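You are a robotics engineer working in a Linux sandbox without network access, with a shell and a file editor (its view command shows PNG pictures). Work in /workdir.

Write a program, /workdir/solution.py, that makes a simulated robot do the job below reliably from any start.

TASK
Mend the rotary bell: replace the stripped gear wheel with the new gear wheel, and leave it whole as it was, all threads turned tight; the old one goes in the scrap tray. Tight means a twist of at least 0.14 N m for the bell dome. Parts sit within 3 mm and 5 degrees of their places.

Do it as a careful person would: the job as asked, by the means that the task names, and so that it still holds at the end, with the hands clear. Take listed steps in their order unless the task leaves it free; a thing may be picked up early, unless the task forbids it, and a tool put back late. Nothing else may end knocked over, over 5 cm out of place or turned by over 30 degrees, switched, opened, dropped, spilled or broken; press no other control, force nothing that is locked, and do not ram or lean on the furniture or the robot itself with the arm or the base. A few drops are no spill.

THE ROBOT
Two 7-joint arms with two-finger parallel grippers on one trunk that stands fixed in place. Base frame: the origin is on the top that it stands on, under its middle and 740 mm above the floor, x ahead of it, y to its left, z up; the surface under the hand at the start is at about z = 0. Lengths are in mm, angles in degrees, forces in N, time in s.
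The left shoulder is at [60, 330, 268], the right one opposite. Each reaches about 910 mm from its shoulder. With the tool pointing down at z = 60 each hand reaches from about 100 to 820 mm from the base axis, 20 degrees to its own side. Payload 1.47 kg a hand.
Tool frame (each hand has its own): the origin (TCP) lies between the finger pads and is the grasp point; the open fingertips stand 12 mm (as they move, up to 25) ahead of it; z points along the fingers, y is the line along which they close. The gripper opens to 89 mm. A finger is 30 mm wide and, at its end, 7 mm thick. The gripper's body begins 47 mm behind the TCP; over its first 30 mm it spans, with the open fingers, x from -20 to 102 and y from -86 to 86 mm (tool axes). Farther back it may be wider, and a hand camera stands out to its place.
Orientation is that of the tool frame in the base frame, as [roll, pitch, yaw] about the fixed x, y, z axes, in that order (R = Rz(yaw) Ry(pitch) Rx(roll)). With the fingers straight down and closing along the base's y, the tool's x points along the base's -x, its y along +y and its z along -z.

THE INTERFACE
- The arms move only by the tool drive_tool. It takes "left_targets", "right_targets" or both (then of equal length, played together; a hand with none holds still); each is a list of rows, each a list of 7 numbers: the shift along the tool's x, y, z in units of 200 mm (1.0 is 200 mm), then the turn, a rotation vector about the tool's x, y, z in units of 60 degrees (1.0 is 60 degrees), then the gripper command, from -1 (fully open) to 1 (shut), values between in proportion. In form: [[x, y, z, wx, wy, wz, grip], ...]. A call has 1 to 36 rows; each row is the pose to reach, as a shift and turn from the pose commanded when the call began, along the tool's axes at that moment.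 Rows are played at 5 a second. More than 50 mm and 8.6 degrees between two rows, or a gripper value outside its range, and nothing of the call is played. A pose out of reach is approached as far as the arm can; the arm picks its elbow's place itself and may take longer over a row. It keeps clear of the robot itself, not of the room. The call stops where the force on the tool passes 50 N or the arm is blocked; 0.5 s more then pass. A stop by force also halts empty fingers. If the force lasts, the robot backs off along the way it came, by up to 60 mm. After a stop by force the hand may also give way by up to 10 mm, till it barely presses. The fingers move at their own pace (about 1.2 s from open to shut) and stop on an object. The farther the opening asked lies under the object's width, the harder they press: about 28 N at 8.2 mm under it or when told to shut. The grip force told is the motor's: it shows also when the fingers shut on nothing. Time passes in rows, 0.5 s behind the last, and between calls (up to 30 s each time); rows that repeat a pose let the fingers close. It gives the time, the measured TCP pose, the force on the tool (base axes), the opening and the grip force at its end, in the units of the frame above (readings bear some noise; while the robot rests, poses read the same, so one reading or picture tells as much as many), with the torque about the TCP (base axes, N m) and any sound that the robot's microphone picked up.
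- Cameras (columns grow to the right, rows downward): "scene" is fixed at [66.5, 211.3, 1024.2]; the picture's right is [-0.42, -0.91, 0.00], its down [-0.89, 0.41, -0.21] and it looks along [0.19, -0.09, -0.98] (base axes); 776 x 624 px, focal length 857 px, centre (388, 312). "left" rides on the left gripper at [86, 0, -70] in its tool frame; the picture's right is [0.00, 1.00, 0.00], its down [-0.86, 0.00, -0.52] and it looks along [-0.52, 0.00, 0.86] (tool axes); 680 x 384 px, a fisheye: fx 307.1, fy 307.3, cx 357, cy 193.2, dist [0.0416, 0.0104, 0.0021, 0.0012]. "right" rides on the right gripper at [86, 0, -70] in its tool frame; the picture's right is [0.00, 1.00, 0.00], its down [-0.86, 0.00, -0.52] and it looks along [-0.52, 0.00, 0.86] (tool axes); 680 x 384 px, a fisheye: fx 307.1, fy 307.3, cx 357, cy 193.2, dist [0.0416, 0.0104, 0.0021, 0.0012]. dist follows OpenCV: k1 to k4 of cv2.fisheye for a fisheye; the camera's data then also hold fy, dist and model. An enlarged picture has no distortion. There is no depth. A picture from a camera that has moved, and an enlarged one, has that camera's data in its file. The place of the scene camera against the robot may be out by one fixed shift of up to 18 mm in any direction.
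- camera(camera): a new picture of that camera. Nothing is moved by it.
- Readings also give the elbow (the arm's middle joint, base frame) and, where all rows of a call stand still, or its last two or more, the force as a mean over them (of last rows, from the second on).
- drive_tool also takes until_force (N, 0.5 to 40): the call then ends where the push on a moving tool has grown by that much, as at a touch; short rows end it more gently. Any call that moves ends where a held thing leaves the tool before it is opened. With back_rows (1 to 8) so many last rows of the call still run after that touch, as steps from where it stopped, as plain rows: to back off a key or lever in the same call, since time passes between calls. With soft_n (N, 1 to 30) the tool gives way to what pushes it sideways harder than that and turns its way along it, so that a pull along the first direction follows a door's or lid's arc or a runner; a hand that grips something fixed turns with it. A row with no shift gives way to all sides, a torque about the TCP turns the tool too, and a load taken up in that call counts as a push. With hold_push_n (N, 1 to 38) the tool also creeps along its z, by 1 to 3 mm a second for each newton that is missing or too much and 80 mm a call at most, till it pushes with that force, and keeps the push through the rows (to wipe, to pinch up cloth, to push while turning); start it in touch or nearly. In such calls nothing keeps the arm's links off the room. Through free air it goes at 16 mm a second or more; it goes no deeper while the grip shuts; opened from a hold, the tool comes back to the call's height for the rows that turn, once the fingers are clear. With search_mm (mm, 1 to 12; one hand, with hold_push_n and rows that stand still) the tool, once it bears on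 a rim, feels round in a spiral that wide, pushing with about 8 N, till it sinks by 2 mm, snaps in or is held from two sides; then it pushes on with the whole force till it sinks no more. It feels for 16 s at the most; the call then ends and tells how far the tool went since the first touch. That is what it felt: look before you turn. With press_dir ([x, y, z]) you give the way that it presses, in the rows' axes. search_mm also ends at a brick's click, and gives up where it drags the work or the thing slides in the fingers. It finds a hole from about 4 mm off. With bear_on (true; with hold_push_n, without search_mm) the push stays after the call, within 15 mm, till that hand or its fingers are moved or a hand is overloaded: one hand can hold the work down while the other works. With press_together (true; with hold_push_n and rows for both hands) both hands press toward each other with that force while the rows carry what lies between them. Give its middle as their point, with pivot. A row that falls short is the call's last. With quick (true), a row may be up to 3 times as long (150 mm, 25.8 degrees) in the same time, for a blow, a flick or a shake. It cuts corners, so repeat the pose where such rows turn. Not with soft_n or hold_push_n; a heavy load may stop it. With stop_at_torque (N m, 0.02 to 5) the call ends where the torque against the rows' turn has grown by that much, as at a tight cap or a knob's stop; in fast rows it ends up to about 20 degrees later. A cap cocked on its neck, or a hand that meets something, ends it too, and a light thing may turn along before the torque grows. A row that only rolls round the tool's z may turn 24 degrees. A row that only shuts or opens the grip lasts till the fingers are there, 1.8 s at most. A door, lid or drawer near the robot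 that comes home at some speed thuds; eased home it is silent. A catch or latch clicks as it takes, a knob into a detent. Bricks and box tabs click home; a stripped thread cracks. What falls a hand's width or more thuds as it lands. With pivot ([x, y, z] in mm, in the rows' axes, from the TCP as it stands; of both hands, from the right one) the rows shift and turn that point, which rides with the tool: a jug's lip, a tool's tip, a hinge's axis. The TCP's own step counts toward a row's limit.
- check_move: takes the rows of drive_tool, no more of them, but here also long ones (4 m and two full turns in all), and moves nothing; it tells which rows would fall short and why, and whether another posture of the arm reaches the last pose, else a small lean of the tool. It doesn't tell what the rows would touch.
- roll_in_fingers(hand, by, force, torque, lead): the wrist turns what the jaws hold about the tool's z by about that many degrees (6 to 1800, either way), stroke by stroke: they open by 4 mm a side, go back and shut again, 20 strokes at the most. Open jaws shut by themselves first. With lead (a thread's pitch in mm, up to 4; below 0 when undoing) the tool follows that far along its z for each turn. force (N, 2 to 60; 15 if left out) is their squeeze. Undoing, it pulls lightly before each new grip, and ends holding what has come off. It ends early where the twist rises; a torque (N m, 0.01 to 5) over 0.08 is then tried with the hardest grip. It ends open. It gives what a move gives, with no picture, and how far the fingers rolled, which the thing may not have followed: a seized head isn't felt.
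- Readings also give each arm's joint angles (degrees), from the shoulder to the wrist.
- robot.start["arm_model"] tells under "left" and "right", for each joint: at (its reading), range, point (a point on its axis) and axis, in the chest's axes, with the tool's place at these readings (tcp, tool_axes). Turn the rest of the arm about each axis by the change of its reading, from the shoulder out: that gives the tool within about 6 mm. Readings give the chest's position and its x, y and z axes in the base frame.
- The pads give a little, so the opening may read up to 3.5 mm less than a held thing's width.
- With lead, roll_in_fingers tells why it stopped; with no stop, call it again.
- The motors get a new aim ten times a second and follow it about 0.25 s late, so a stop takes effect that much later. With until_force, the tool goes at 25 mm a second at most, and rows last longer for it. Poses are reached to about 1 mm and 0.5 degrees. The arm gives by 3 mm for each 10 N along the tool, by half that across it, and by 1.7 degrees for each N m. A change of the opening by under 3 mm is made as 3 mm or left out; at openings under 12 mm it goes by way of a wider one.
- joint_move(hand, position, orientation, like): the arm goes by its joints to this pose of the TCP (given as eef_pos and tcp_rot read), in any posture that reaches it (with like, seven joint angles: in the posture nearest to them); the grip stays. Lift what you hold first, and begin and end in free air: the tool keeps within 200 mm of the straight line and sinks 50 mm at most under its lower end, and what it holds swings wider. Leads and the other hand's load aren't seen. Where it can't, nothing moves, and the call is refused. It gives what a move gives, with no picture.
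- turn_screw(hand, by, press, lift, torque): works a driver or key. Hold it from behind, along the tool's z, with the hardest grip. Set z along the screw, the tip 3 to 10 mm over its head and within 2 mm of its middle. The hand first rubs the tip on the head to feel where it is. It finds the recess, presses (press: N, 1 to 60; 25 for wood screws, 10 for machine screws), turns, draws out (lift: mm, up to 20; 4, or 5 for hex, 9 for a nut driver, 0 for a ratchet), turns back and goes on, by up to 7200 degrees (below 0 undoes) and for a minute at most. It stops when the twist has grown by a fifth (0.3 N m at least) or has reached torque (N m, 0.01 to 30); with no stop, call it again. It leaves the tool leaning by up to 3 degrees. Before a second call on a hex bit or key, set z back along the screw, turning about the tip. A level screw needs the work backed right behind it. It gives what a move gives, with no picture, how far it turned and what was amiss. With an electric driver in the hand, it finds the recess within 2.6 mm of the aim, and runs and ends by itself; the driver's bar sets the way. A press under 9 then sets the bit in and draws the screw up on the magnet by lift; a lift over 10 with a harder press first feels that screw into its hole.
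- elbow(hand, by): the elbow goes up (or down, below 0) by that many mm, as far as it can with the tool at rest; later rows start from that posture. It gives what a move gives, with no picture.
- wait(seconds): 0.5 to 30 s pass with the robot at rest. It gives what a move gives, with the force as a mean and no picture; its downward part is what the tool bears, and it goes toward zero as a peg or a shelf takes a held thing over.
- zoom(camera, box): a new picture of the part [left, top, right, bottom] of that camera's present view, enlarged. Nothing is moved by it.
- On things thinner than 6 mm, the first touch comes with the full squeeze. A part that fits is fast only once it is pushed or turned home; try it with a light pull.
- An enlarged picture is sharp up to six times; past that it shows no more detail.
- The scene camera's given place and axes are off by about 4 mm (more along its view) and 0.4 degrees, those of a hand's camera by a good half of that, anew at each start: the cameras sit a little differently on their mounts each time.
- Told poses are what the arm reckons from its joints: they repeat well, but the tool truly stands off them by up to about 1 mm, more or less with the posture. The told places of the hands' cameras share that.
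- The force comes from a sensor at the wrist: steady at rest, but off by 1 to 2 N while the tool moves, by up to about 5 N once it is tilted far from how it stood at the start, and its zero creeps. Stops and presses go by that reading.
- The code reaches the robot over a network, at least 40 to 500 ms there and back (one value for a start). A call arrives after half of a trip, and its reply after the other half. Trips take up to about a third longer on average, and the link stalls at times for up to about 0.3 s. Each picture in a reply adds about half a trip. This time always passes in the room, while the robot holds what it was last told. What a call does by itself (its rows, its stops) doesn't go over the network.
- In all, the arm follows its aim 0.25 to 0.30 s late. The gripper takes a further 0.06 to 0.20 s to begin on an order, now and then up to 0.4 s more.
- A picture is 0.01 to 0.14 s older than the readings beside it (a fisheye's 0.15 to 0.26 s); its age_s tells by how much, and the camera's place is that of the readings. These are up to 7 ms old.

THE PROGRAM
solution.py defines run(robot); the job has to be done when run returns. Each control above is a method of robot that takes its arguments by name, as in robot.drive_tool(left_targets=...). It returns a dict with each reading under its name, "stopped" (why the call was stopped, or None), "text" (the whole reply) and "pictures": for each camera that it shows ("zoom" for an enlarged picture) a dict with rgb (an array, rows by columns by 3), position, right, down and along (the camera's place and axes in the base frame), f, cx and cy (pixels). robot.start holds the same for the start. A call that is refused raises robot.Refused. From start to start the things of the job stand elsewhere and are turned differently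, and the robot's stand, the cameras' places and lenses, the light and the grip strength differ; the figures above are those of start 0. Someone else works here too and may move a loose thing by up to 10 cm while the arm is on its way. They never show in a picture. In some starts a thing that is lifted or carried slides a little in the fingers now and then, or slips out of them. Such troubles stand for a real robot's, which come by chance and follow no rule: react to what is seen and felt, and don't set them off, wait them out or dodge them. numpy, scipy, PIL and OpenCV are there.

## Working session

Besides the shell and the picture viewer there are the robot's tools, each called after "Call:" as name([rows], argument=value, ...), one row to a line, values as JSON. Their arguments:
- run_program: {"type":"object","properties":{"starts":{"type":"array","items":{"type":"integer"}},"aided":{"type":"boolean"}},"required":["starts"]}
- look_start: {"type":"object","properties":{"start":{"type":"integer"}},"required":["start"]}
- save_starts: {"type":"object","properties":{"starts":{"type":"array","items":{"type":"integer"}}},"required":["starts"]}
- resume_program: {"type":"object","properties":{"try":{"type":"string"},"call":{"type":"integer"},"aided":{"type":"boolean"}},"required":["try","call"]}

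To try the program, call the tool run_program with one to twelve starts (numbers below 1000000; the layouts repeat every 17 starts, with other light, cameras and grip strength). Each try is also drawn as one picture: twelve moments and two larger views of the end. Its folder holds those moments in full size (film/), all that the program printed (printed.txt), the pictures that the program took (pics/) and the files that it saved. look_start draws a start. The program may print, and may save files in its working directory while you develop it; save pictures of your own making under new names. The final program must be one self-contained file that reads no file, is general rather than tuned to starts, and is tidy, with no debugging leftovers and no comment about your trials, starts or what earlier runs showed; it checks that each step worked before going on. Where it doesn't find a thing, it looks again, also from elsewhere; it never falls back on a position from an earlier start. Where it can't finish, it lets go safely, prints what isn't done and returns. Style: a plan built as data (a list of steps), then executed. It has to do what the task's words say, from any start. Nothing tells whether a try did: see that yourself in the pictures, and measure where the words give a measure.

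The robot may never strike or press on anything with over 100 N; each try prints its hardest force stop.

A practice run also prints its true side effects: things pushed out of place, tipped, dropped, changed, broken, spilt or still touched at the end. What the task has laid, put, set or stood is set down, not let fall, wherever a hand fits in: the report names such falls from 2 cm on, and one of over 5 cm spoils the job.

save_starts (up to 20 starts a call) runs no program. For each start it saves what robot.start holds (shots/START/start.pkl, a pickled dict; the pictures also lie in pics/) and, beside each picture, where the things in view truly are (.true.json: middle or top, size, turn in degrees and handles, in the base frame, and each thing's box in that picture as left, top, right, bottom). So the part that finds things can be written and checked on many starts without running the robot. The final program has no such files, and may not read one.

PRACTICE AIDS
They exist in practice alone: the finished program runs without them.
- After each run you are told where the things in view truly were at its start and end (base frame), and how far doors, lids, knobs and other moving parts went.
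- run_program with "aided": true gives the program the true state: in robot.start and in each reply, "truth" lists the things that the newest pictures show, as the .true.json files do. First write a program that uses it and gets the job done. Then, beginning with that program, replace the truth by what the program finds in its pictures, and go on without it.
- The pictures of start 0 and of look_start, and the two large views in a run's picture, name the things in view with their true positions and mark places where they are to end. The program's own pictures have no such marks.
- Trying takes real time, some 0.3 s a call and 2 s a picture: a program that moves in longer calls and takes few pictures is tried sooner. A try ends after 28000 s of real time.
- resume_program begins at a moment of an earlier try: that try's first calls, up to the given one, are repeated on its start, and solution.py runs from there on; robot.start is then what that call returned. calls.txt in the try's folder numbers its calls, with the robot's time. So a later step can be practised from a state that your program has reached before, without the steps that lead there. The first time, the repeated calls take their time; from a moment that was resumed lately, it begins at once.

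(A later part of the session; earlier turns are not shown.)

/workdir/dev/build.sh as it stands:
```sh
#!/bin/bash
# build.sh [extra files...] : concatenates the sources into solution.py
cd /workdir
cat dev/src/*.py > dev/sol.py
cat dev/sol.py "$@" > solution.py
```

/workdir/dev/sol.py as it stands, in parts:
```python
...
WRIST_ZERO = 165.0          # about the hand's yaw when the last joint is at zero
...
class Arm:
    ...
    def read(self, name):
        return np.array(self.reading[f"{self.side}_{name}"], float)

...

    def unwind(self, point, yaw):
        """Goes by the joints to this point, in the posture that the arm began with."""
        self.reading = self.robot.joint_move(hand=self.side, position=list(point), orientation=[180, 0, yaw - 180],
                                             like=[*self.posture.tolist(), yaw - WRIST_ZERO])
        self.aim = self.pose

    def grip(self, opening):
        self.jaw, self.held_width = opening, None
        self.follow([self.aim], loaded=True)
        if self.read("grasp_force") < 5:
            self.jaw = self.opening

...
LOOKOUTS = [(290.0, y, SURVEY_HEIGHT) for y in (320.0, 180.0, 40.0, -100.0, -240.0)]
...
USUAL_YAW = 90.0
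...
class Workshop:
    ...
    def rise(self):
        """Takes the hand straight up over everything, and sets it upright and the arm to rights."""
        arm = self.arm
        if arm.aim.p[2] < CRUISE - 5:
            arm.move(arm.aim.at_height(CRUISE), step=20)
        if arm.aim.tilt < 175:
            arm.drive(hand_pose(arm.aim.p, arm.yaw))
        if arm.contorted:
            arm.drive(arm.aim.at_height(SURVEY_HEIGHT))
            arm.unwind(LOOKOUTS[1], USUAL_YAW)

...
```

Call:
run_program(starts=[300,301,302,303,304,305,306,307,308,309,310,311])

```text
start 300: the program ran to its end; ended at 608 s after 371 calls; force stops 0; side effects: none; picture: runs/050_start300/film.png
truly, at the start (base frame, mm): new gear wheel middle [350.0, -137.0, 6.0], turned -29.0 degrees; bell dome middle [318.0, -30.0, 74.0], turned -90.0 degrees; bell scrap top [412.0, -8.0, 4.0], turned -166.0 degrees; thumb lever middle [296.0, -14.0, 56.0], turned to -0.0 degrees (shut 0.0, open 24.0); blue plug middle [387.0, -338.0, 6.0], turned 90.0 degrees; bell parts board middle [388.0, 140.0, 10.0], turned -90.0 degrees; blue plug middle [387.0, -402.0, 6.0], turned 90.0 degrees; blue lead middle [288.0, -370.0, 3.0]; scrap tray middle [412.0, -8.0, 13.0], turned -166.0 degrees; black plug middle [387.0, -448.0, 6.0], turned 90.0 degrees; bell leaflet middle [608.0, -25.0, 133.0], turned -94.0 degrees; black lead middle [288.0, -480.0, 3.0]; black plug middle [387.0, -512.0, 6.0], turned 90.0 degrees; white plug middle [387.0, -557.0, 6.0], turned 90.0 degrees
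truly, at the end (base frame, mm): new gear wheel middle [318.0, -44.0, 61.0], turned -49.0 degrees; bell striker middle [318.0, -30.0, 64.0], turned -90.0 degrees; retaining collar middle [318.0, -30.0, 75.0], turned -52.0 degrees; bell dome middle [318.0, -30.0, 74.0], turned 70.0 degrees; stripped gear wheel middle [412.0, -8.0, 10.0], turned -90.0 degrees; bell scrap top [412.0, -8.0, 4.0], turned -166.0 degrees; thumb lever middle [296.0, -14.0, 56.0], turned to -0.0 degrees (shut 0.0, open 24.0); scrap tray middle [412.0, -8.0, 13.0], turned -166.0 degrees; bell parts board middle [388.0, 140.0, 10.0], turned -90.0 degrees; bell leaflet middle [608.0, -25.0, 133.0], turned -94.0 degrees; black lead middle [288.0, -480.0, 3.0]; black plug middle [387.0, -512.0, 6.0], turned 90.0 degrees; black plug middle [387.0, -448.0, 6.0], turned 90.0 degrees; white plug middle [387.0, -557.0, 6.0], turned 90.0 degrees; blue lead middle [288.0, -370.0, 3.0]; blue plug middle [387.0, -402.0, 6.0], turned 90.0 degrees
truly, parts that move: thumb lever turns from 0 (shut) to 24 (open) degrees: -0 at the start, -0 to -0 on the way, -0 at the end
The bell is mended.

start 301: the program ran to its end; ended at 576 s after 364 calls; force stops 0; side effects: none; picture: runs/050_start301/film.png
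truly, at the start (base frame, mm): new gear wheel middle [251.0, 101.0, 6.0], turned 35.0 degrees; bell dome middle [318.0, 120.0, 74.0], turned -90.0 degrees; bell scrap top [370.0, -3.0, 4.0], turned -58.0 degrees; bell leaflet middle [612.0, 111.0, 133.0], turned -93.0 degrees; thumb lever middle [296.0, 136.0, 56.0], turned to -0.0 degrees (shut 0.0, open 24.0); scrap tray middle [370.0, -3.0, 13.0], turned -58.0 degrees; bell parts board middle [388.0, 290.0, 10.0], turned -90.0 degrees; blue plug middle [387.0, -188.0, 6.0], turned 90.0 degrees
truly, at the end (base frame, mm): bell dome middle [318.0, 120.0, 74.0], turned 41.0 degrees; stripped gear wheel middle [368.0, -2.0, 10.0], turned -159.0 degrees; bell scrap top [370.0, -3.0, 4.0], turned -58.0 degrees; thumb lever middle [296.0, 136.0, 56.0], turned to -0.0 degrees (shut 0.0, open 24.0); scrap tray middle [370.0, -3.0, 13.0], turned -58.0 degrees; bell parts board middle [388.0, 289.0, 10.0], turned -90.0 degrees; bell leaflet middle [612.0, 111.0, 133.0], turned -93.0 degrees; white plug middle [387.0, -407.0, 6.0], turned 90.0 degrees; black lead middle [287.0, -330.0, 3.0]; black plug middle [387.0, -362.0, 6.0], turned 90.0 degrees; blue plug middle [387.0, -188.0, 6.0], turned 90.0 degrees; black plug middle [387.0, -298.0, 6.0], turned 90.0 degrees; blue lead middle [288.0, -220.0, 3.0]; blue plug middle [387.0, -252.0, 6.0], turned 90.0 degrees
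truly, parts that move: thumb lever turns from 0 (shut) to 24 (open) degrees: -0 at the start, -0 to -0 on the way, -0 at the end
The bell is mended.

start 302: the program ran to its end; ended at 662 s after 355 calls; force stops 0; side effects: none; picture: runs/050_start302/film.png
truly, at the start (base frame, mm): new gear wheel middle [171.0, 39.0, 6.0], turned 118.0 degrees; bell dome middle [318.0, 70.0, 74.0], turned -90.0 degrees; bell scrap top [365.0, -69.0, 4.0], turned -34.0 degrees; bell parts board middle [388.0, 240.0, 10.0], turned -90.0 degrees; thumb lever middle [296.0, 86.0, 56.0], turned to -0.0 degrees (shut 0.0, open 24.0); bell leaflet middle [615.0, 80.0, 133.0], turned -90.0 degrees; scrap tray middle [365.0, -69.0, 13.0], turned -34.0 degrees; blue plug middle [387.0, -238.0, 6.0], turned 90.0 degrees; blue lead middle [288.0, -270.0, 3.0]; blue plug middle [387.0, -302.0, 6.0], turned 90.0 degrees; black plug middle [387.0, -348.0, 6.0], turned 90.0 degrees; pedal ball race middle [328.0, 600.0, 23.0], turned -90.0 degrees; pedal ball race middle [265.0, 593.0, 23.0], turned -90.0 degrees
truly, at the end (base frame, mm): new gear wheel middle [318.0, 55.0, 61.0], turned 114.0 degrees; bell striker middle [318.0, 70.0, 64.0], turned -90.0 degrees; retaining collar middle [318.0, 70.0, 75.0], turned -90.0 degrees; bell dome middle [318.0, 70.0, 74.0], turned 31.0 degrees; stripped gear wheel middle [364.0, -71.0, 10.0], turned -100.0 degrees; bell scrap top [365.0, -69.0, 4.0], turned -34.0 degrees; thumb lever middle [296.0, 86.0, 56.0], turned to -0.0 degrees (shut 0.0, open 24.0); scrap tray middle [365.0, -69.0, 13.0], turned -34.0 degrees; bell parts board middle [388.0, 240.0, 10.0], turned -90.0 degrees; bell leaflet middle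 [615.0, 80.0, 133.0], turned -90.0 degrees; black lead middle [288.0, -380.0, 3.0]; white plug middle [387.0, -457.0, 6.0], turned 90.0 degrees; black plug middle [387.0, -412.0, 6.0], turned 90.0 degrees; black plug middle [387.0, -348.0, 6.0], turned 90.0 degrees; blue plug middle [387.0, -238.0, 6.0], turned 90.0 degrees; blue plug middle [387.0, -302.0, 6.0], turned 90.0 degrees
truly, parts that move: thumb lever turns from 0 (shut) to 24 (open) degrees: -0 at the start, -0 to -0 on the way, -0 at the end
The bell is mended.

start 303: the program ran to its end; ended at 695 s after 368 calls; force stops 0; side effects: none; picture: runs/050_start303/film.png
truly, at the start (base frame, mm): new gear wheel middle [426.0, 110.0, 6.0], turned 130.0 degrees; bell dome middle [318.0, 170.0, 74.0], turned -90.0 degrees; bell scrap top [284.0, -58.0, 4.0], turned 95.0 degrees; bell parts board middle [388.0, 340.0, 10.0], turned -90.0 degrees; thumb lever middle [296.0, 186.0, 56.0], turned to -0.0 degrees (shut 0.0, open 24.0); bell leaflet middle [603.0, 154.0, 133.0], turned -87.0 degrees; scrap tray middle [284.0, -58.0, 13.0], turned 95.0 degrees; blue plug middle [387.0, -138.0, 6.0], turned 90.0 degrees; blue lead middle [288.0, -170.0, 3.0]; blue plug middle [387.0, -202.0, 6.0], turned 90.0 degrees; pedal ball race middle [328.0, 700.0, 23.0], turned -90.0 degrees; black plug middle [387.0, -248.0, 6.0], turned 90.0 degrees; pedal ball race middle [265.0, 693.0, 23.0], turned -90.0 degrees
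truly, at the end (base frame, mm): new gear wheel middle [318.0, 156.0, 61.0], turned 131.0 degrees; bell striker middle [318.0, 170.0, 64.0], turned -90.0 degrees; retaining collar middle [318.0, 170.0, 75.0], turned -88.0 degrees; bell dome middle [318.0, 170.0, 74.0], turned 19.0 degrees; stripped gear wheel middle [285.0, -61.0, 10.0], turned -156.0 degrees; bell scrap top [284.0, -58.0, 4.0], turned 95.0 degrees; thumb lever middle [296.0, 186.0, 56.0], turned to -0.0 degrees (shut 0.0, open 24.0); bell parts board middle [389.0, 342.0, 10.0], turned -89.0 degrees; bell leaflet middle [603.0, 154.0, 133.0], turned -87.0 degrees; scrap tray middle [284.0, -58.0, 13.0], turned 95.0 degrees; white plug middle [387.0, -357.0, 6.0], turned 90.0 degrees; blue plug middle [387.0, -138.0, 6.0], turned 90.0 degrees; black lead middle [288.0, -280.0, 3.0]; black plug middle [387.0, -312.0, 6.0], turned 90.0 degrees; blue lead middle [288.0, -170.0, 3.0]; black plug middle [387.0, -248.0, 6.0], turned 90.0 degrees
truly, parts that move: thumb lever turns from 0 (shut) to 24 (open) degrees: -0 at the start, -0 to -0 on the way, -0 at the end
The bell is mended.

start 304: the program ran to its end; ended at 707 s after 414 calls; force stops 0; side effects: none; picture: runs/050_start304/film.png
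truly, at the start (base frame, mm): new gear wheel middle [378.0, 73.0, 6.0], turned -79.0 degrees; bell dome middle [318.0, 20.0, 74.0], turned -90.0 degrees; bell scrap top [269.0, -171.0, 4.0], turned 136.0 degrees; bell leaflet middle [586.0, 62.0, 133.0], turned -99.0 degrees; bell parts board middle [388.0, 190.0, 10.0], turned -90.0 degrees; thumb lever middle [296.0, 36.0, 56.0], turned to -0.0 degrees (shut 0.0, open 24.0); scrap tray middle [269.0, -171.0, 13.0], turned 136.0 degrees; blue plug middle [387.0, -288.0, 6.0], turned 90.0 degrees; blue lead middle [288.0, -320.0, 3.0]; blue plug middle [387.0, -352.0, 6.0], turned 90.0 degrees; black plug middle [387.0, -398.0, 6.0], turned 90.0 degrees; black lead middle [288.0, -430.0, 3.0]
truly, at the end (base frame, mm): new gear wheel middle [318.0, 6.0, 61.0], turned 7.0 degrees; bell striker middle [318.0, 20.0, 64.0], turned -90.0 degrees; retaining collar middle [318.0, 20.0, 75.0], turned -91.0 degrees; bell dome middle [318.0, 20.0, 74.0], turned 42.0 degrees; stripped gear wheel middle [274.0, -175.0, 10.0], turned -115.0 degrees; bell scrap top [269.0, -171.0, 4.0], turned 136.0 degrees; thumb lever middle [296.0, 36.0, 56.0], turned to -0.0 degrees (shut 0.0, open 24.0); bell parts board middle [388.0, 189.0, 10.0], turned -90.0 degrees; scrap tray middle [269.0, -171.0, 13.0], turned 136.0 degrees; bell leaflet middle [586.0, 62.0, 133.0], turned -99.0 degrees; black lead middle [288.0, -430.0, 3.0]; white plug middle [387.0, -507.0, 6.0], turned 90.0 degrees; black plug middle [387.0, -462.0, 6.0], turned 90.0 degrees; black plug middle [387.0, -398.0, 6.0], turned 90.0 degrees; blue lead middle [288.0, -320.0, 3.0]; blue plug middle [387.0, -352.0, 6.0], turned 90.0 degrees
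truly, parts that move: thumb lever turns from 0 (shut) to 24 (open) degrees: -0 at the start, -0 to -0 on the way, -0 at the end
put the striker on its peg: the part slipped out of the fingers
put the striker back: the part slipped out of the fingers
The bell is mended.

start 305: the program ran to its end; ended at 564 s after 370 calls; force stops 0; side effects: none; picture: runs/050_start305/film.png
truly, at the start (base frame, mm): new gear wheel middle [181.0, 42.0, 6.0], turned -90.0 degrees; bell dome middle [268.0, 70.0, 74.0], turned -90.0 degrees; bell scrap top [315.0, -65.0, 4.0], turned -144.0 degrees; scrap tray middle [315.0, -65.0, 13.0], turned -144.0 degrees; thumb lever middle [246.0, 86.0, 56.0], turned to -0.0 degrees (shut 0.0, open 24.0); bell leaflet middle [542.0, 98.0, 133.0], turned -85.0 degrees; blue plug middle [337.0, -238.0, 6.0], turned 90.0 degrees; bell parts board middle [338.0, 240.0, 10.0], turned -90.0 degrees; blue plug middle [337.0, -302.0, 6.0], turned 90.0 degrees; blue lead middle [238.0, -270.0, 3.0]; black plug middle [337.0, -348.0, 6.0], turned 90.0 degrees; black plug middle [337.0, -412.0, 6.0], turned 90.0 degrees; black lead middle [238.0, -380.0, 3.0]
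truly, at the end (base frame, mm): new gear wheel middle [268.0, 55.0, 61.0], turned -63.0 degrees; bell striker middle [268.0, 70.0, 64.0], turned -90.0 degrees; retaining collar middle [268.0, 70.0, 75.0], turned -91.0 degrees; bell dome middle [268.0, 70.0, 74.0], turned 39.0 degrees; stripped gear wheel middle [317.0, -66.0, 10.0], turned -109.0 degrees; bell scrap top [315.0, -65.0, 4.0], turned -144.0 degrees; thumb lever middle [246.0, 86.0, 56.0], turned to -0.0 degrees (shut 0.0, open 24.0); scrap tray middle [315.0, -65.0, 13.0], turned -144.0 degrees; bell parts board middle [339.0, 240.0, 10.0], turned -90.0 degrees; bell leaflet middle [542.0, 98.0, 133.0], turned -85.0 degrees; white plug middle [337.0, -457.0, 6.0], turned 90.0 degrees; black plug middle [337.0, -412.0, 6.0], turned 90.0 degrees; black lead middle [238.0, -380.0, 3.0]; black plug middle [337.0, -348.0, 6.0], turned 90.0 degrees; blue plug middle [337.0, -302.0, 6.0], turned 90.0 degrees; blue plug middle [337.0, -238.0, 6.0], turned 90.0 degrees
truly, parts that move: thumb lever turns from 0 (shut) to 24 (open) degrees: -0 at the start, -0 to -0 on the way, -0 at the end
The bell is mended.

start 306: the program ran to its end; ended at 1017 s after 562 calls; force stops 0; side effects: none; picture: runs/050_start306/film.png
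truly, at the start (base frame, mm): new gear wheel middle [189.0, 12.0, 6.0], turned -35.0 degrees; bell dome middle [318.0, 120.0, 74.0], turned -90.0 degrees; bell scrap top [278.0, -78.0, 4.0], turned 83.0 degrees; thumb lever middle [296.0, 136.0, 56.0], turned to -0.0 degrees (shut 0.0, open 24.0); bell leaflet middle [584.0, 202.0, 133.0], turned -100.0 degrees; bell parts board middle [388.0, 290.0, 10.0], turned -90.0 degrees; scrap tray middle [278.0, -78.0, 13.0], turned 83.0 degrees; blue plug middle [387.0, -188.0, 6.0], turned 90.0 degrees; blue lead middle [288.0, -220.0, 3.0]; blue plug middle [387.0, -252.0, 6.0], turned 90.0 degrees
truly, at the end (base frame, mm): new gear wheel middle [318.0, 105.0, 61.0], turned -35.0 degrees; bell striker middle [318.0, 120.0, 64.0], turned -90.0 degrees; retaining collar middle [318.0, 120.0, 75.0], turned 156.0 degrees; bell dome middle [318.0, 120.0, 74.0], turned 18.0 degrees; stripped gear wheel middle [279.0, -81.0, 10.0], turned -25.0 degrees; bell scrap top [278.0, -78.0, 4.0], turned 83.0 degrees; thumb lever middle [296.0, 136.0, 56.0], turned to -0.0 degrees (shut 0.0, open 24.0); bell parts board middle [387.0, 288.0, 10.0], turned -89.0 degrees; scrap tray middle [278.0, -78.0, 13.0], turned 83.0 degrees; bell leaflet middle [584.0, 202.0, 133.0], turned -100.0 degrees; white plug middle [387.0, -407.0, 6.0], turned 90.0 degrees; black lead middle [287.0, -330.0, 3.0]; black plug middle [387.0, -362.0, 6.0], turned 90.0 degrees; blue plug middle [387.0, -188.0, 6.0], turned 90.0 degrees; black plug middle [387.0, -298.0, 6.0], turned 90.0 degrees; blue lead middle [288.0, -220.0, 3.0]
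truly, parts that move: thumb lever turns from 0 (shut) to 24 (open) degrees: -0 at the start, -0 to -0 on the way, -0 at the end
put the collar on its peg: the part slipped out of the fingers
put the striker back: the part slipped out of the fingers
start the dome on its thread: the part slipped out of the fingers
The bell is mended.

start 307: the program ran to its end; ended at 711 s after 393 calls; force stops 0; side effects: none; picture: runs/050_start307/film.png
truly, at the start (base frame, mm): new gear wheel middle [408.0, 33.0, 6.0], turned -35.0 degrees; bell dome middle [318.0, 170.0, 74.0], turned -90.0 degrees; bell scrap top [207.0, 149.0, 4.0], turned 43.0 degrees; thumb lever middle [296.0, 186.0, 56.0], turned to -0.0 degrees (shut 0.0, open 24.0); blue plug middle [387.0, -138.0, 6.0], turned 90.0 degrees; bell leaflet middle [605.0, 294.0, 133.0], turned -90.0 degrees; pedal ball race middle [265.0, 693.0, 23.0], turned -90.0 degrees; pedal reflector middle [328.0, 770.0, 40.0], turned -90.0 degrees; blue plug middle [387.0, -202.0, 6.0], turned 90.0 degrees; end plate middle [263.0, 785.0, 24.0], turned -90.0 degrees; pedal ball race middle [328.0, 700.0, 23.0], turned -90.0 degrees; pedal reflector middle [328.0, 820.0, 40.0], turned 90.0 degrees; lock nut middle [163.0, 702.0, 4.0], turned -90.0 degrees; pedal cone middle [158.0, 755.0, 5.0], turned -90.0 degrees; blue lead middle [288.0, -170.0, 3.0]; pedal parts board middle [293.0, 755.0, 13.0], turned -90.0 degrees
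truly, at the end (base frame, mm): new gear wheel middle [318.0, 155.0, 61.0], turned -35.0 degrees; bell striker middle [318.0, 170.0, 64.0], turned -90.0 degrees; retaining collar middle [318.0, 170.0, 75.0], turned -103.0 degrees; bell dome middle [318.0, 170.0, 74.0], turned 40.0 degrees; stripped gear wheel middle [206.0, 141.0, 10.0], turned -65.0 degrees; bell scrap top [207.0, 149.0, 4.0], turned 43.0 degrees; thumb lever middle [296.0, 186.0, 56.0], turned to -0.0 degrees (shut 0.0, open 24.0); scrap tray middle [207.0, 149.0, 13.0], turned 43.0 degrees; bell parts board middle [387.0, 340.0, 10.0], turned -90.0 degrees; bell leaflet middle [605.0, 294.0, 133.0], turned -90.0 degrees; white plug middle [387.0, -357.0, 6.0], turned 90.0 degrees; blue plug middle [387.0, -138.0, 6.0], turned 90.0 degrees; black lead middle [287.0, -280.0, 3.0]; black plug middle [387.0, -312.0, 6.0], turned 90.0 degrees; blue lead middle [288.0, -170.0, 3.0]; black plug middle [387.0, -248.0, 6.0], turned 90.0 degrees
truly, parts that move: thumb lever turns from 0 (shut) to 24 (open) degrees: -0 at the start, -0 to -0 on the way, -0 at the end
put the collar on its peg: the part slipped out of the fingers
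The bell is mended.

start 308: the program ran to its end; ended at 540 s after 354 calls; force stops 0; side effects: none; picture: runs/050_start308/film.png
truly, at the start (base frame, mm): new gear wheel middle [184.0, 115.0, 6.0], turned -156.0 degrees; bell dome middle [318.0, 170.0, 74.0], turned -90.0 degrees; bell scrap top [205.0, 33.0, 4.0], turned 166.0 degrees; bell parts board middle [388.0, 340.0, 10.0], turned -90.0 degrees; bell leaflet middle [577.0, 280.0, 133.0], turned -81.0 degrees; thumb lever middle [296.0, 186.0, 56.0], turned to -0.0 degrees (shut 0.0, open 24.0); blue plug middle [387.0, -138.0, 6.0], turned 90.0 degrees; blue plug middle [387.0, -202.0, 6.0], turned 90.0 degrees; scrap tray middle [205.0, 33.0, 13.0], turned 166.0 degrees; blue lead middle [288.0, -170.0, 3.0]; black plug middle [387.0, -248.0, 6.0], turned 90.0 degrees; pedal ball race middle [328.0, 700.0, 23.0], turned -90.0 degrees; pedal ball race middle [265.0, 693.0, 23.0], turned -90.0 degrees
truly, at the end (base frame, mm): new gear wheel middle [318.0, 155.0, 61.0], turned -160.0 degrees; bell striker middle [318.0, 170.0, 64.0], turned -90.0 degrees; retaining collar middle [318.0, 170.0, 75.0], turned -88.0 degrees; bell dome middle [318.0, 170.0, 74.0], turned 42.0 degrees; stripped gear wheel middle [205.0, 32.0, 10.0], turned -90.0 degrees; bell scrap top [205.0, 33.0, 4.0], turned 166.0 degrees; thumb lever middle [296.0, 186.0, 56.0], turned to -0.0 degrees (shut 0.0, open 24.0); scrap tray middle [205.0, 33.0, 13.0], turned 166.0 degrees; bell parts board middle [387.0, 339.0, 10.0], turned -90.0 degrees; bell leaflet middle [577.0, 280.0, 133.0], turned -81.0 degrees; white plug middle [387.0, -357.0, 6.0], turned 90.0 degrees; blue plug middle [387.0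, -138.0, 6.0], turned 90.0 degrees; black lead middle [287.0, -280.0, 3.0]; black plug middle [387.0, -312.0, 6.0], turned 90.0 degrees; blue lead middle [288.0, -170.0, 3.0]; black plug middle [387.0, -248.0, 6.0], turned 90.0 degrees
truly, parts that move: thumb lever turns from 0 (shut) to 24 (open) degrees: -0 at the start, -0 to -0 on the way, -0 at the end
The bell is mended.

start 309: the program ran to its end; ended at 805 s after 474 calls; force stops 0; side effects: none; picture: runs/050_start309/film.png
truly, at the start (base frame, mm): new gear wheel middle [103.0, -21.0, 6.0], turned 50.0 degrees; bell dome middle [268.0, 70.0, 74.0], turned -90.0 degrees; bell scrap top [328.0, -100.0, 4.0], turned -90.0 degrees; scrap tray middle [328.0, -100.0, 13.0], turned -90.0 degrees; thumb lever middle [246.0, 86.0, 56.0], turned to -0.0 degrees (shut 0.0, open 24.0); bell leaflet middle [551.0, 98.0, 133.0], turned -88.0 degrees; blue plug middle [337.0, -238.0, 6.0], turned 90.0 degrees; bell parts board middle [338.0, 240.0, 10.0], turned -90.0 degrees; blue plug middle [337.0, -302.0, 6.0], turned 90.0 degrees; blue lead middle [238.0, -270.0, 3.0]; black plug middle [337.0, -348.0, 6.0], turned 90.0 degrees; black plug middle [337.0, -412.0, 6.0], turned 90.0 degrees; black lead middle [237.0, -380.0, 3.0]
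truly, at the end (base frame, mm): new gear wheel middle [268.0, 55.0, 61.0], turned -7.0 degrees; bell striker middle [268.0, 70.0, 64.0], turned -90.0 degrees; retaining collar middle [268.0, 70.0, 75.0], turned -97.0 degrees; bell dome middle [268.0, 70.0, 74.0], turned -143.0 degrees; stripped gear wheel middle [327.0, -100.0, 10.0], turned 4.0 degrees; bell scrap top [328.0, -100.0, 4.0], turned -90.0 degrees; thumb lever middle [246.0, 86.0, 56.0], turned to -0.0 degrees (shut 0.0, open 24.0); scrap tray middle [328.0, -100.0, 13.0], turned -90.0 degrees; bell parts board middle [339.0, 238.0, 10.0], turned -90.0 degrees; bell leaflet middle [551.0, 98.0, 133.0], turned -88.0 degrees; white plug middle [337.0, -457.0, 6.0], turned 90.0 degrees; black plug middle [337.0, -412.0, 6.0], turned 90.0 degrees; black lead middle [237.0, -380.0, 3.0]; black plug middle [337.0, -348.0, 6.0], turned 90.0 degrees; blue plug middle [337.0, -302.0, 6.0], turned 90.0 degrees; blue plug middle [337.0, -238.0, 6.0], turned 90.0 degrees
truly, parts that move: thumb lever turns from 0 (shut) to 24 (open) degrees: -0 at the start, -0 to -0 on the way, -0 at the end
unscrew the dome and set it aside: the part slipped out of the fingers
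unscrew the dome and set it aside: it found no way there; nothing moved
The bell is mended.

start 310: the program ran to its end; ended at 687 s after 410 calls; force stops 0; side effects: none; picture: runs/050_start310/film.png
truly, at the start (base frame, mm): new gear wheel middle [224.0, 11.0, 6.0], turned -27.0 degrees; bell dome middle [318.0, 20.0, 74.0], turned -90.0 degrees; bell scrap top [393.0, -22.0, 4.0], turned -85.0 degrees; thumb lever middle [296.0, 36.0, 56.0], turned to -0.0 degrees (shut 0.0, open 24.0); bell leaflet middle [577.0, 123.0, 133.0], turned -92.0 degrees; bell parts board middle [388.0, 190.0, 10.0], turned -90.0 degrees; scrap tray middle [393.0, -22.0, 13.0], turned -85.0 degrees; blue plug middle [387.0, -288.0, 6.0], turned 90.0 degrees; blue lead middle [288.0, -320.0, 3.0]; blue plug middle [387.0, -352.0, 6.0], turned 90.0 degrees
truly, at the end (base frame, mm): new gear wheel middle [318.0, 5.0, 61.0], turned -7.0 degrees; bell striker middle [318.0, 20.0, 64.0], turned -89.0 degrees; retaining collar middle [318.0, 20.0, 75.0], turned -90.0 degrees; bell dome middle [318.0, 20.0, 74.0], turned 39.0 degrees; stripped gear wheel middle [392.0, -23.0, 10.0], turned -155.0 degrees; bell scrap top [393.0, -22.0, 4.0], turned -85.0 degrees; thumb lever middle [296.0, 36.0, 56.0], turned to -0.0 degrees (shut 0.0, open 24.0); scrap tray middle [393.0, -22.0, 13.0], turned -85.0 degrees; bell parts board middle [388.0, 189.0, 10.0], turned -90.0 degrees; bell leaflet middle [577.0, 123.0, 133.0], turned -92.0 degrees; black lead middle [287.0, -430.0, 3.0]; white plug middle [387.0, -507.0, 6.0], turned 90.0 degrees; black plug middle [387.0, -462.0, 6.0], turned 90.0 degrees; black plug middle [387.0, -398.0, 6.0], turned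 90.0 degrees; blue lead middle [288.0, -320.0, 3.0]; blue plug middle [387.0, -352.0, 6.0], turned 90.0 degrees
truly, parts that move: thumb lever turns from 0 (shut) to 24 (open) degrees: -0 at the start, -0 to -0 on the way, -0 at the end
unscrew the dome and set it aside: the part slipped out of the fingers
The bell is mended.

start 311: the program ran to its end; ended at 840 s after 506 calls; force stops 0; side effects: none; picture: runs/050_start311/film.png
truly, at the start (base frame, mm): new gear wheel middle [340.0, -18.0, 6.0], turned 114.0 degrees; bell dome middle [268.0, 70.0, 74.0], turned -90.0 degrees; bell scrap top [213.0, -90.0, 4.0], turned 144.0 degrees; thumb lever middle [246.0, 86.0, 56.0], turned to -0.0 degrees (shut 0.0, open 24.0); blue plug middle [337.0, -238.0, 6.0], turned 90.0 degrees; bell leaflet middle [546.0, 29.0, 133.0], turned -93.0 degrees; bell parts board middle [338.0, 240.0, 10.0], turned -90.0 degrees; blue plug middle [337.0, -302.0, 6.0], turned 90.0 degrees; scrap tray middle [213.0, -90.0, 13.0], turned 144.0 degrees; blue lead middle [238.0, -270.0, 3.0]; black plug middle [337.0, -348.0, 6.0], turned 90.0 degrees
truly, at the end (base frame, mm): bell dome middle [268.0, 70.0, 74.0], turned 60.0 degrees; stripped gear wheel middle [215.0, -90.0, 10.0], turned -105.0 degrees; bell scrap top [213.0, -90.0, 4.0], turned 144.0 degrees; thumb lever middle [246.0, 86.0, 56.0], turned to -0.0 degrees (shut 0.0, open 24.0); scrap tray middle [213.0, -90.0, 13.0], turned 144.0 degrees; bell parts board middle [339.0, 239.0, 10.0], turned -90.0 degrees; bell leaflet middle [546.0, 29.0, 133.0], turned -93.0 degrees; white plug middle [337.0, -457.0, 6.0], turned 90.0 degrees; black plug middle [337.0, -412.0, 6.0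], turned 90.0 degrees; black lead middle [238.0, -380.0, 3.0]; black plug middle [337.0, -348.0, 6.0], turned 90.0 degrees; blue plug middle [337.0, -302.0, 6.0], turned 90.0 degrees; blue plug middle [337.0, -238.0, 6.0], turned 90.0 degrees; blue lead middle [238.0, -270.0, 3.0]
truly, parts that move: thumb lever turns from 0 (shut) to 24 (open) degrees: -0 at the start, -0 to -0 on the way, -0 at the end
unscrew the dome and set it aside: the part slipped out of the fingers
The bell is mended.
```

View /workdir/runs/050_start311/film.png

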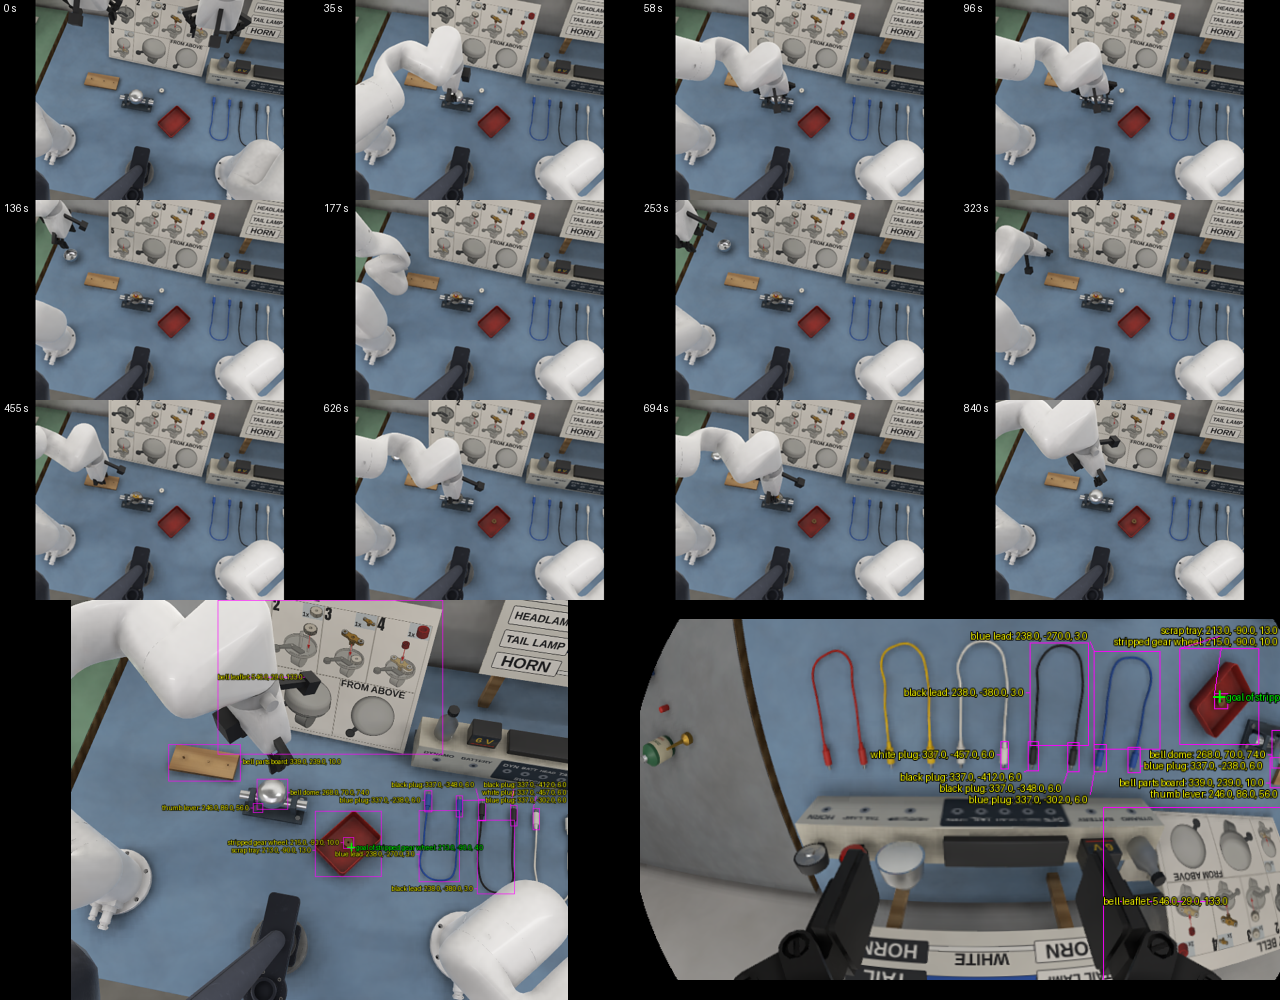

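```bash
cd /workdir/runs && ls 050_start309 050_start309/film; ls 050_start301/pics | tail -20; ls 050_start311/pics | tail -20; head -c 1500 050_start309/calls.txt; echo; grep -n "joint_move" 050_start3*/calls.txt | cut -c1-300; cat ../dev/mont.py
```

```text
050_start309:
calls.txt
film
film.png
pics
printed.txt
solution.py

050_start309/film:
00_0s.png
01_23s.png
02_49s.png
03_87s.png
04_113s.png
05_176s.png
06_234s.png
07_300s.png
08_371s.png
09_511s.png
10_634s.png
11_805s.png
351_zoom.json
351_zoom.png
354_zoom.json
354_zoom.png
355_zoom.json
355_zoom.png
356_zoom.json
356_zoom.png
360_left.json
360_left.png
363_zoom.json
363_zoom.png
366_zoom.json
366_zoom.png
377_zoom.json
377_zoom.png
394_zoom.json
394_zoom.png
408_zoom.json
408_zoom.png
491_zoom.json
491_zoom.png
494_zoom.json
494_zoom.png
495_zoom.json
495_zoom.png
496_zoom.json
496_zoom.png
501_left.json
501_left.png
504_zoom.json
504_zoom.png
506_zoom.json
506_zoom.png
518_zoom.json
518_zoom.png
538_zoom.json
538_zoom.png
557_zoom.json
557_zoom.png
1 0.1 s camera
2 1.2 s drive_tool
3 4.3 s drive_tool
4 5.3 s drive_tool
5 7.2 s drive_tool
6 8.8 s drive_tool
7 10.1 s drive_tool
8 10.2 s camera
9 10.9 s zoom
10 11.5 s zoom
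11 13.7 s drive_tool
12 13.8 s camera
13 14.4 s zoom
14 14.9 s zoom
15 15.5 s zoom
16 15.9 s zoom
17 16.4 s zoom
18 18.7 s drive_tool
19 18.8 s camera
20 19.4 s zoom
21 20.1 s zoom
22 20.6 s zoom
23 22.8 s drive_tool
24 22.9 s camera
25 25.4 s drive_tool
26 25.5 s camera
27 29.3 s drive_tool
28 29.4 s zoom
29 31.2 s drive_tool
30 32.5 s drive_tool
31 32.5 s zoom
32 34.3 s drive_tool
33 35.6 s drive_tool
34 35.7 s zoom
35 39.9 s drive_tool
36 42.3 s drive_tool
37 43.2 s drive_tool
38 44.5 s drive_tool
39 45.7 s drive_tool
40 45.8 s zoom
41 49.0 s drive_tool
42 50.2 s drive_tool
43 51.3 s drive_tool
44 52.4 s drive_tool
45 53.8 s drive_tool
46 54.9 s drive_tool
47 56.3 s drive_tool
48 60.6 s drive_tool
49 61.6 s drive_tool
50 62.9 s drive_tool
51 65.4 s drive_tool
52 66.9 s drive_tool
53 68.0 s drive_tool
54 69.4 s drive_tool
55 73.7 s drive_tool
56 74.7 s drive_tool
57 76.0 s drive_tool
58 78.4 s drive_tool
59 79.9 s drive_tool
60 80.9 s drive_tool
61 82.6 s drive_tool
62 86.8 s drive_tool
63 87.9 s drive_tool
64 89.5 s drive_tool
65 92.2 s drive_tool
66 93.6 s drive_tool
67 94.7 s drive_tool
68 96.1 s drive_tool
69 100.4 s drive_tool
70 101.4 s drive_tool
71 102.7 s drive_tool
72 105.1 s drive_tool
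73 106.6 s drive_tool
74 107.6 s drive_tool
75 109.1 s drive_tool
76 113.3 s drive_tool
77 115.0 s drive_to
050_start309/calls.txt:133:133 242.7 s joint_move
050_start311/calls.txt:137:137 231.5 s joint_move
050_start311/calls.txt:193:193 344.7 s joint_move
import sys
from PIL import Image, ImageDraw
# usage: mont.py out ncol height files...
out=sys.argv[1]; nc=int(sys.argv[2]); H=int(sys.argv[3]); fs=sys.argv[4:]
ims=[Image.open(f).convert('RGB') for f in fs]
ims=[i.resize((int(i.width*H/i.height),H),Image.LANCZOS) for i in ims]
W=max(i.width for i in ims); nr=(len(ims)+nc-1)//nc
m=Image.new('RGB',(W*nc,H*nr)); d=ImageDraw.Draw(m)
for k,i in enumerate(ims):
    m.paste(i,(W*(k%nc),H*(k//nc))); d.text((W*(k%nc)+3,H*(k//nc)+3),'/'.join(fs[k].replace('/pics','').split('/')[-2:]),fill=(255,255,0))
m.save(out)
```

```bash
cd /workdir/runs && sed -n 120,140p 050_start309/calls.txt; fs=""; for d in 050_start3*; do l=$(ls $d/pics/*_left.png | sort | tail -1); n=$(basename $l | cut -d_ -f1); z=$(ls $d/pics/*_zoom.png | sort | awk -F/ -v n=$n '{split($3,a,"_"); if (a[1]+0<n+0) p=$0} END{print p}'); fs="$fs $z"; done; python3 ../dev/mont.py /tmp/m.png 4 300 $fs; python3 ../dev/mont.py /tmp/m2.png 3 400 050_start309/film/0[4-9]*.png
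```

```text
120 214.3 s drive_tool
121 218.9 s drive_tool
122 221.2 s drive_tool
123 222.2 s drive_tool
124 224.3 s drive_tool
125 227.1 s drive_tool
126 228.8 s drive_tool
127 231.4 s drive_tool
128 233.3 s drive_tool
129 234.2 s drive_tool
130 235.3 s drive_tool
131 236.6 s drive_tool
132 237.7 s drive_tool
133 242.7 s joint_move
134 243.9 s drive_tool
135 244.4 s check_move
136 246.7 s drive_tool
137 246.8 s zoom
138 247.1 s check_move
139 248.5 s drive_tool
140 248.6 s zoom
```

View /tmp/m.png

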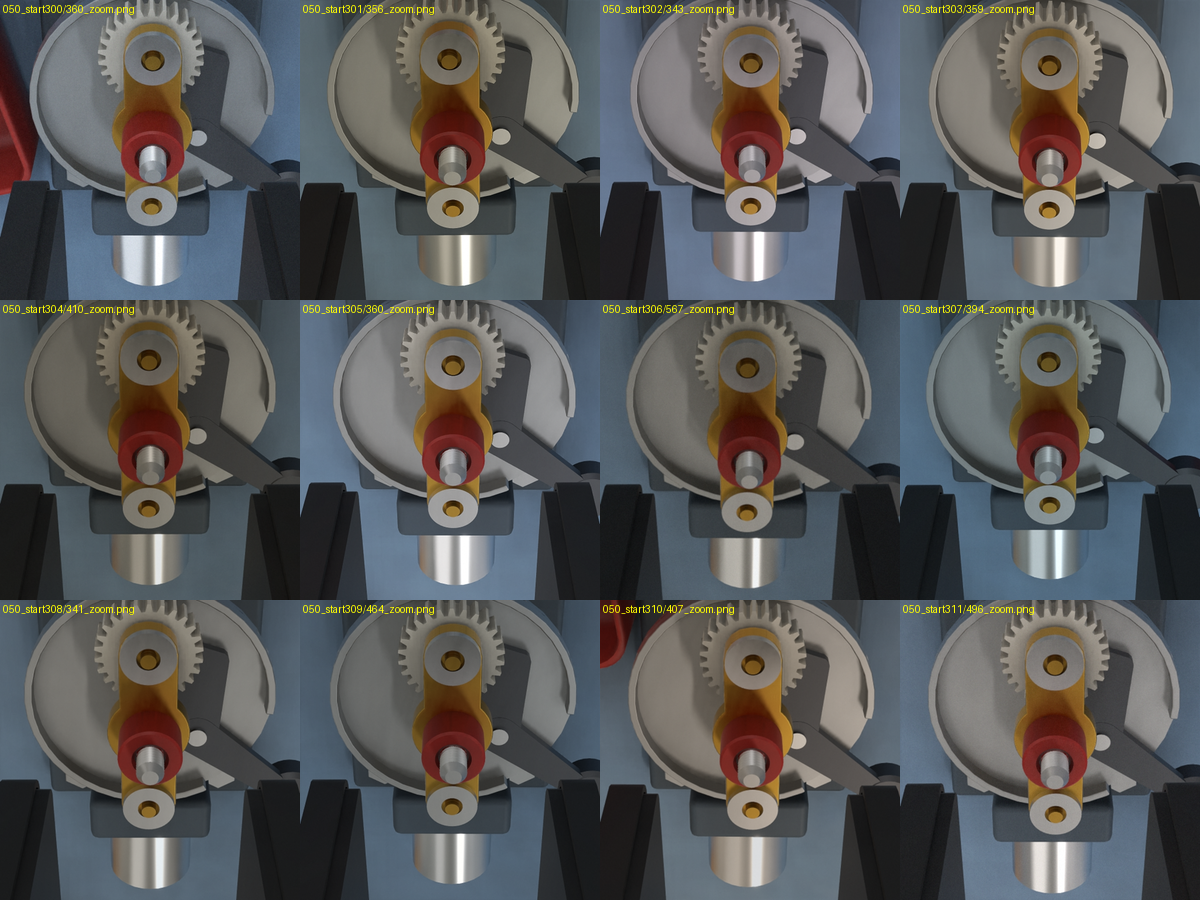

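View /tmp/m2.png

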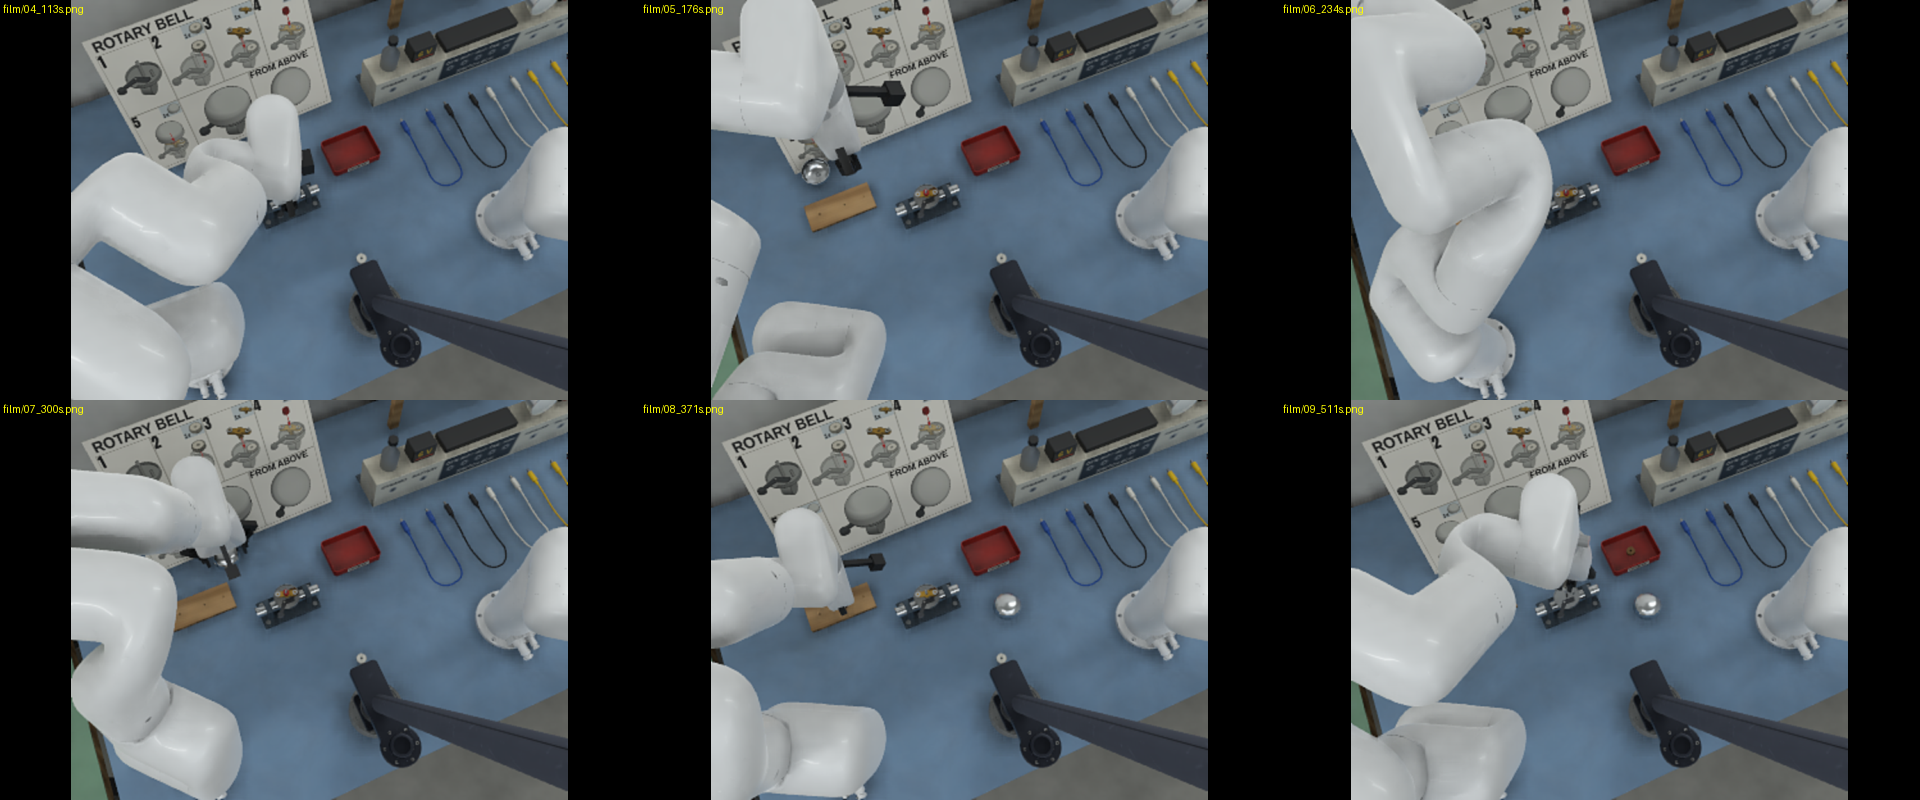

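```bash
cd /workdir && python3 - <<'E'
import re
p='dev/src/e_arm.py'; s=open(p).read()
old=s[s.index('    def unwind(self, point, yaw):'):s.index('    def grip(self, opening):')]
new='''    def unwind(self, points, yaw):
        """Goes by the joints, in the posture that the arm began with, to the first of these points that it can."""
        posture = [*self.posture.tolist(), yaw - WRIST_ZERO]
        for point in points:
            with suppress(self.robot.Refused):
                self.reading = self.robot.joint_move(hand=self.side, position=list(point),
                                                     orientation=[180, 0, yaw - 180], like=posture)
                self.aim = self.pose
                return

'''
open(p,'w').write(s.replace(old,new))
p='dev/src/g_workshop.py'; s=open(p).read()
assert s.count('arm.unwind(LOOKOUTS[1], USUAL_YAW)')==1
open(p,'w').write(s.replace('arm.unwind(LOOKOUTS[1], USUAL_YAW)','arm.unwind(LOOKOUTS[1:4], USUAL_YAW)'))
E
grep -n "unwind" dev/*.py dev/src/*.py | grep -v "^dev/sol.py"; dev/build.sh && python3 -c "import solution" && awk 'length>120' solution.py | wc -l; rm -rf __pycache__
```

```text
dev/src/e_arm.py:114:    def unwind(self, points, yaw):
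dev/src/g_workshop.py:206:            arm.unwind(LOOKOUTS[1:4], USUAL_YAW)
0
```

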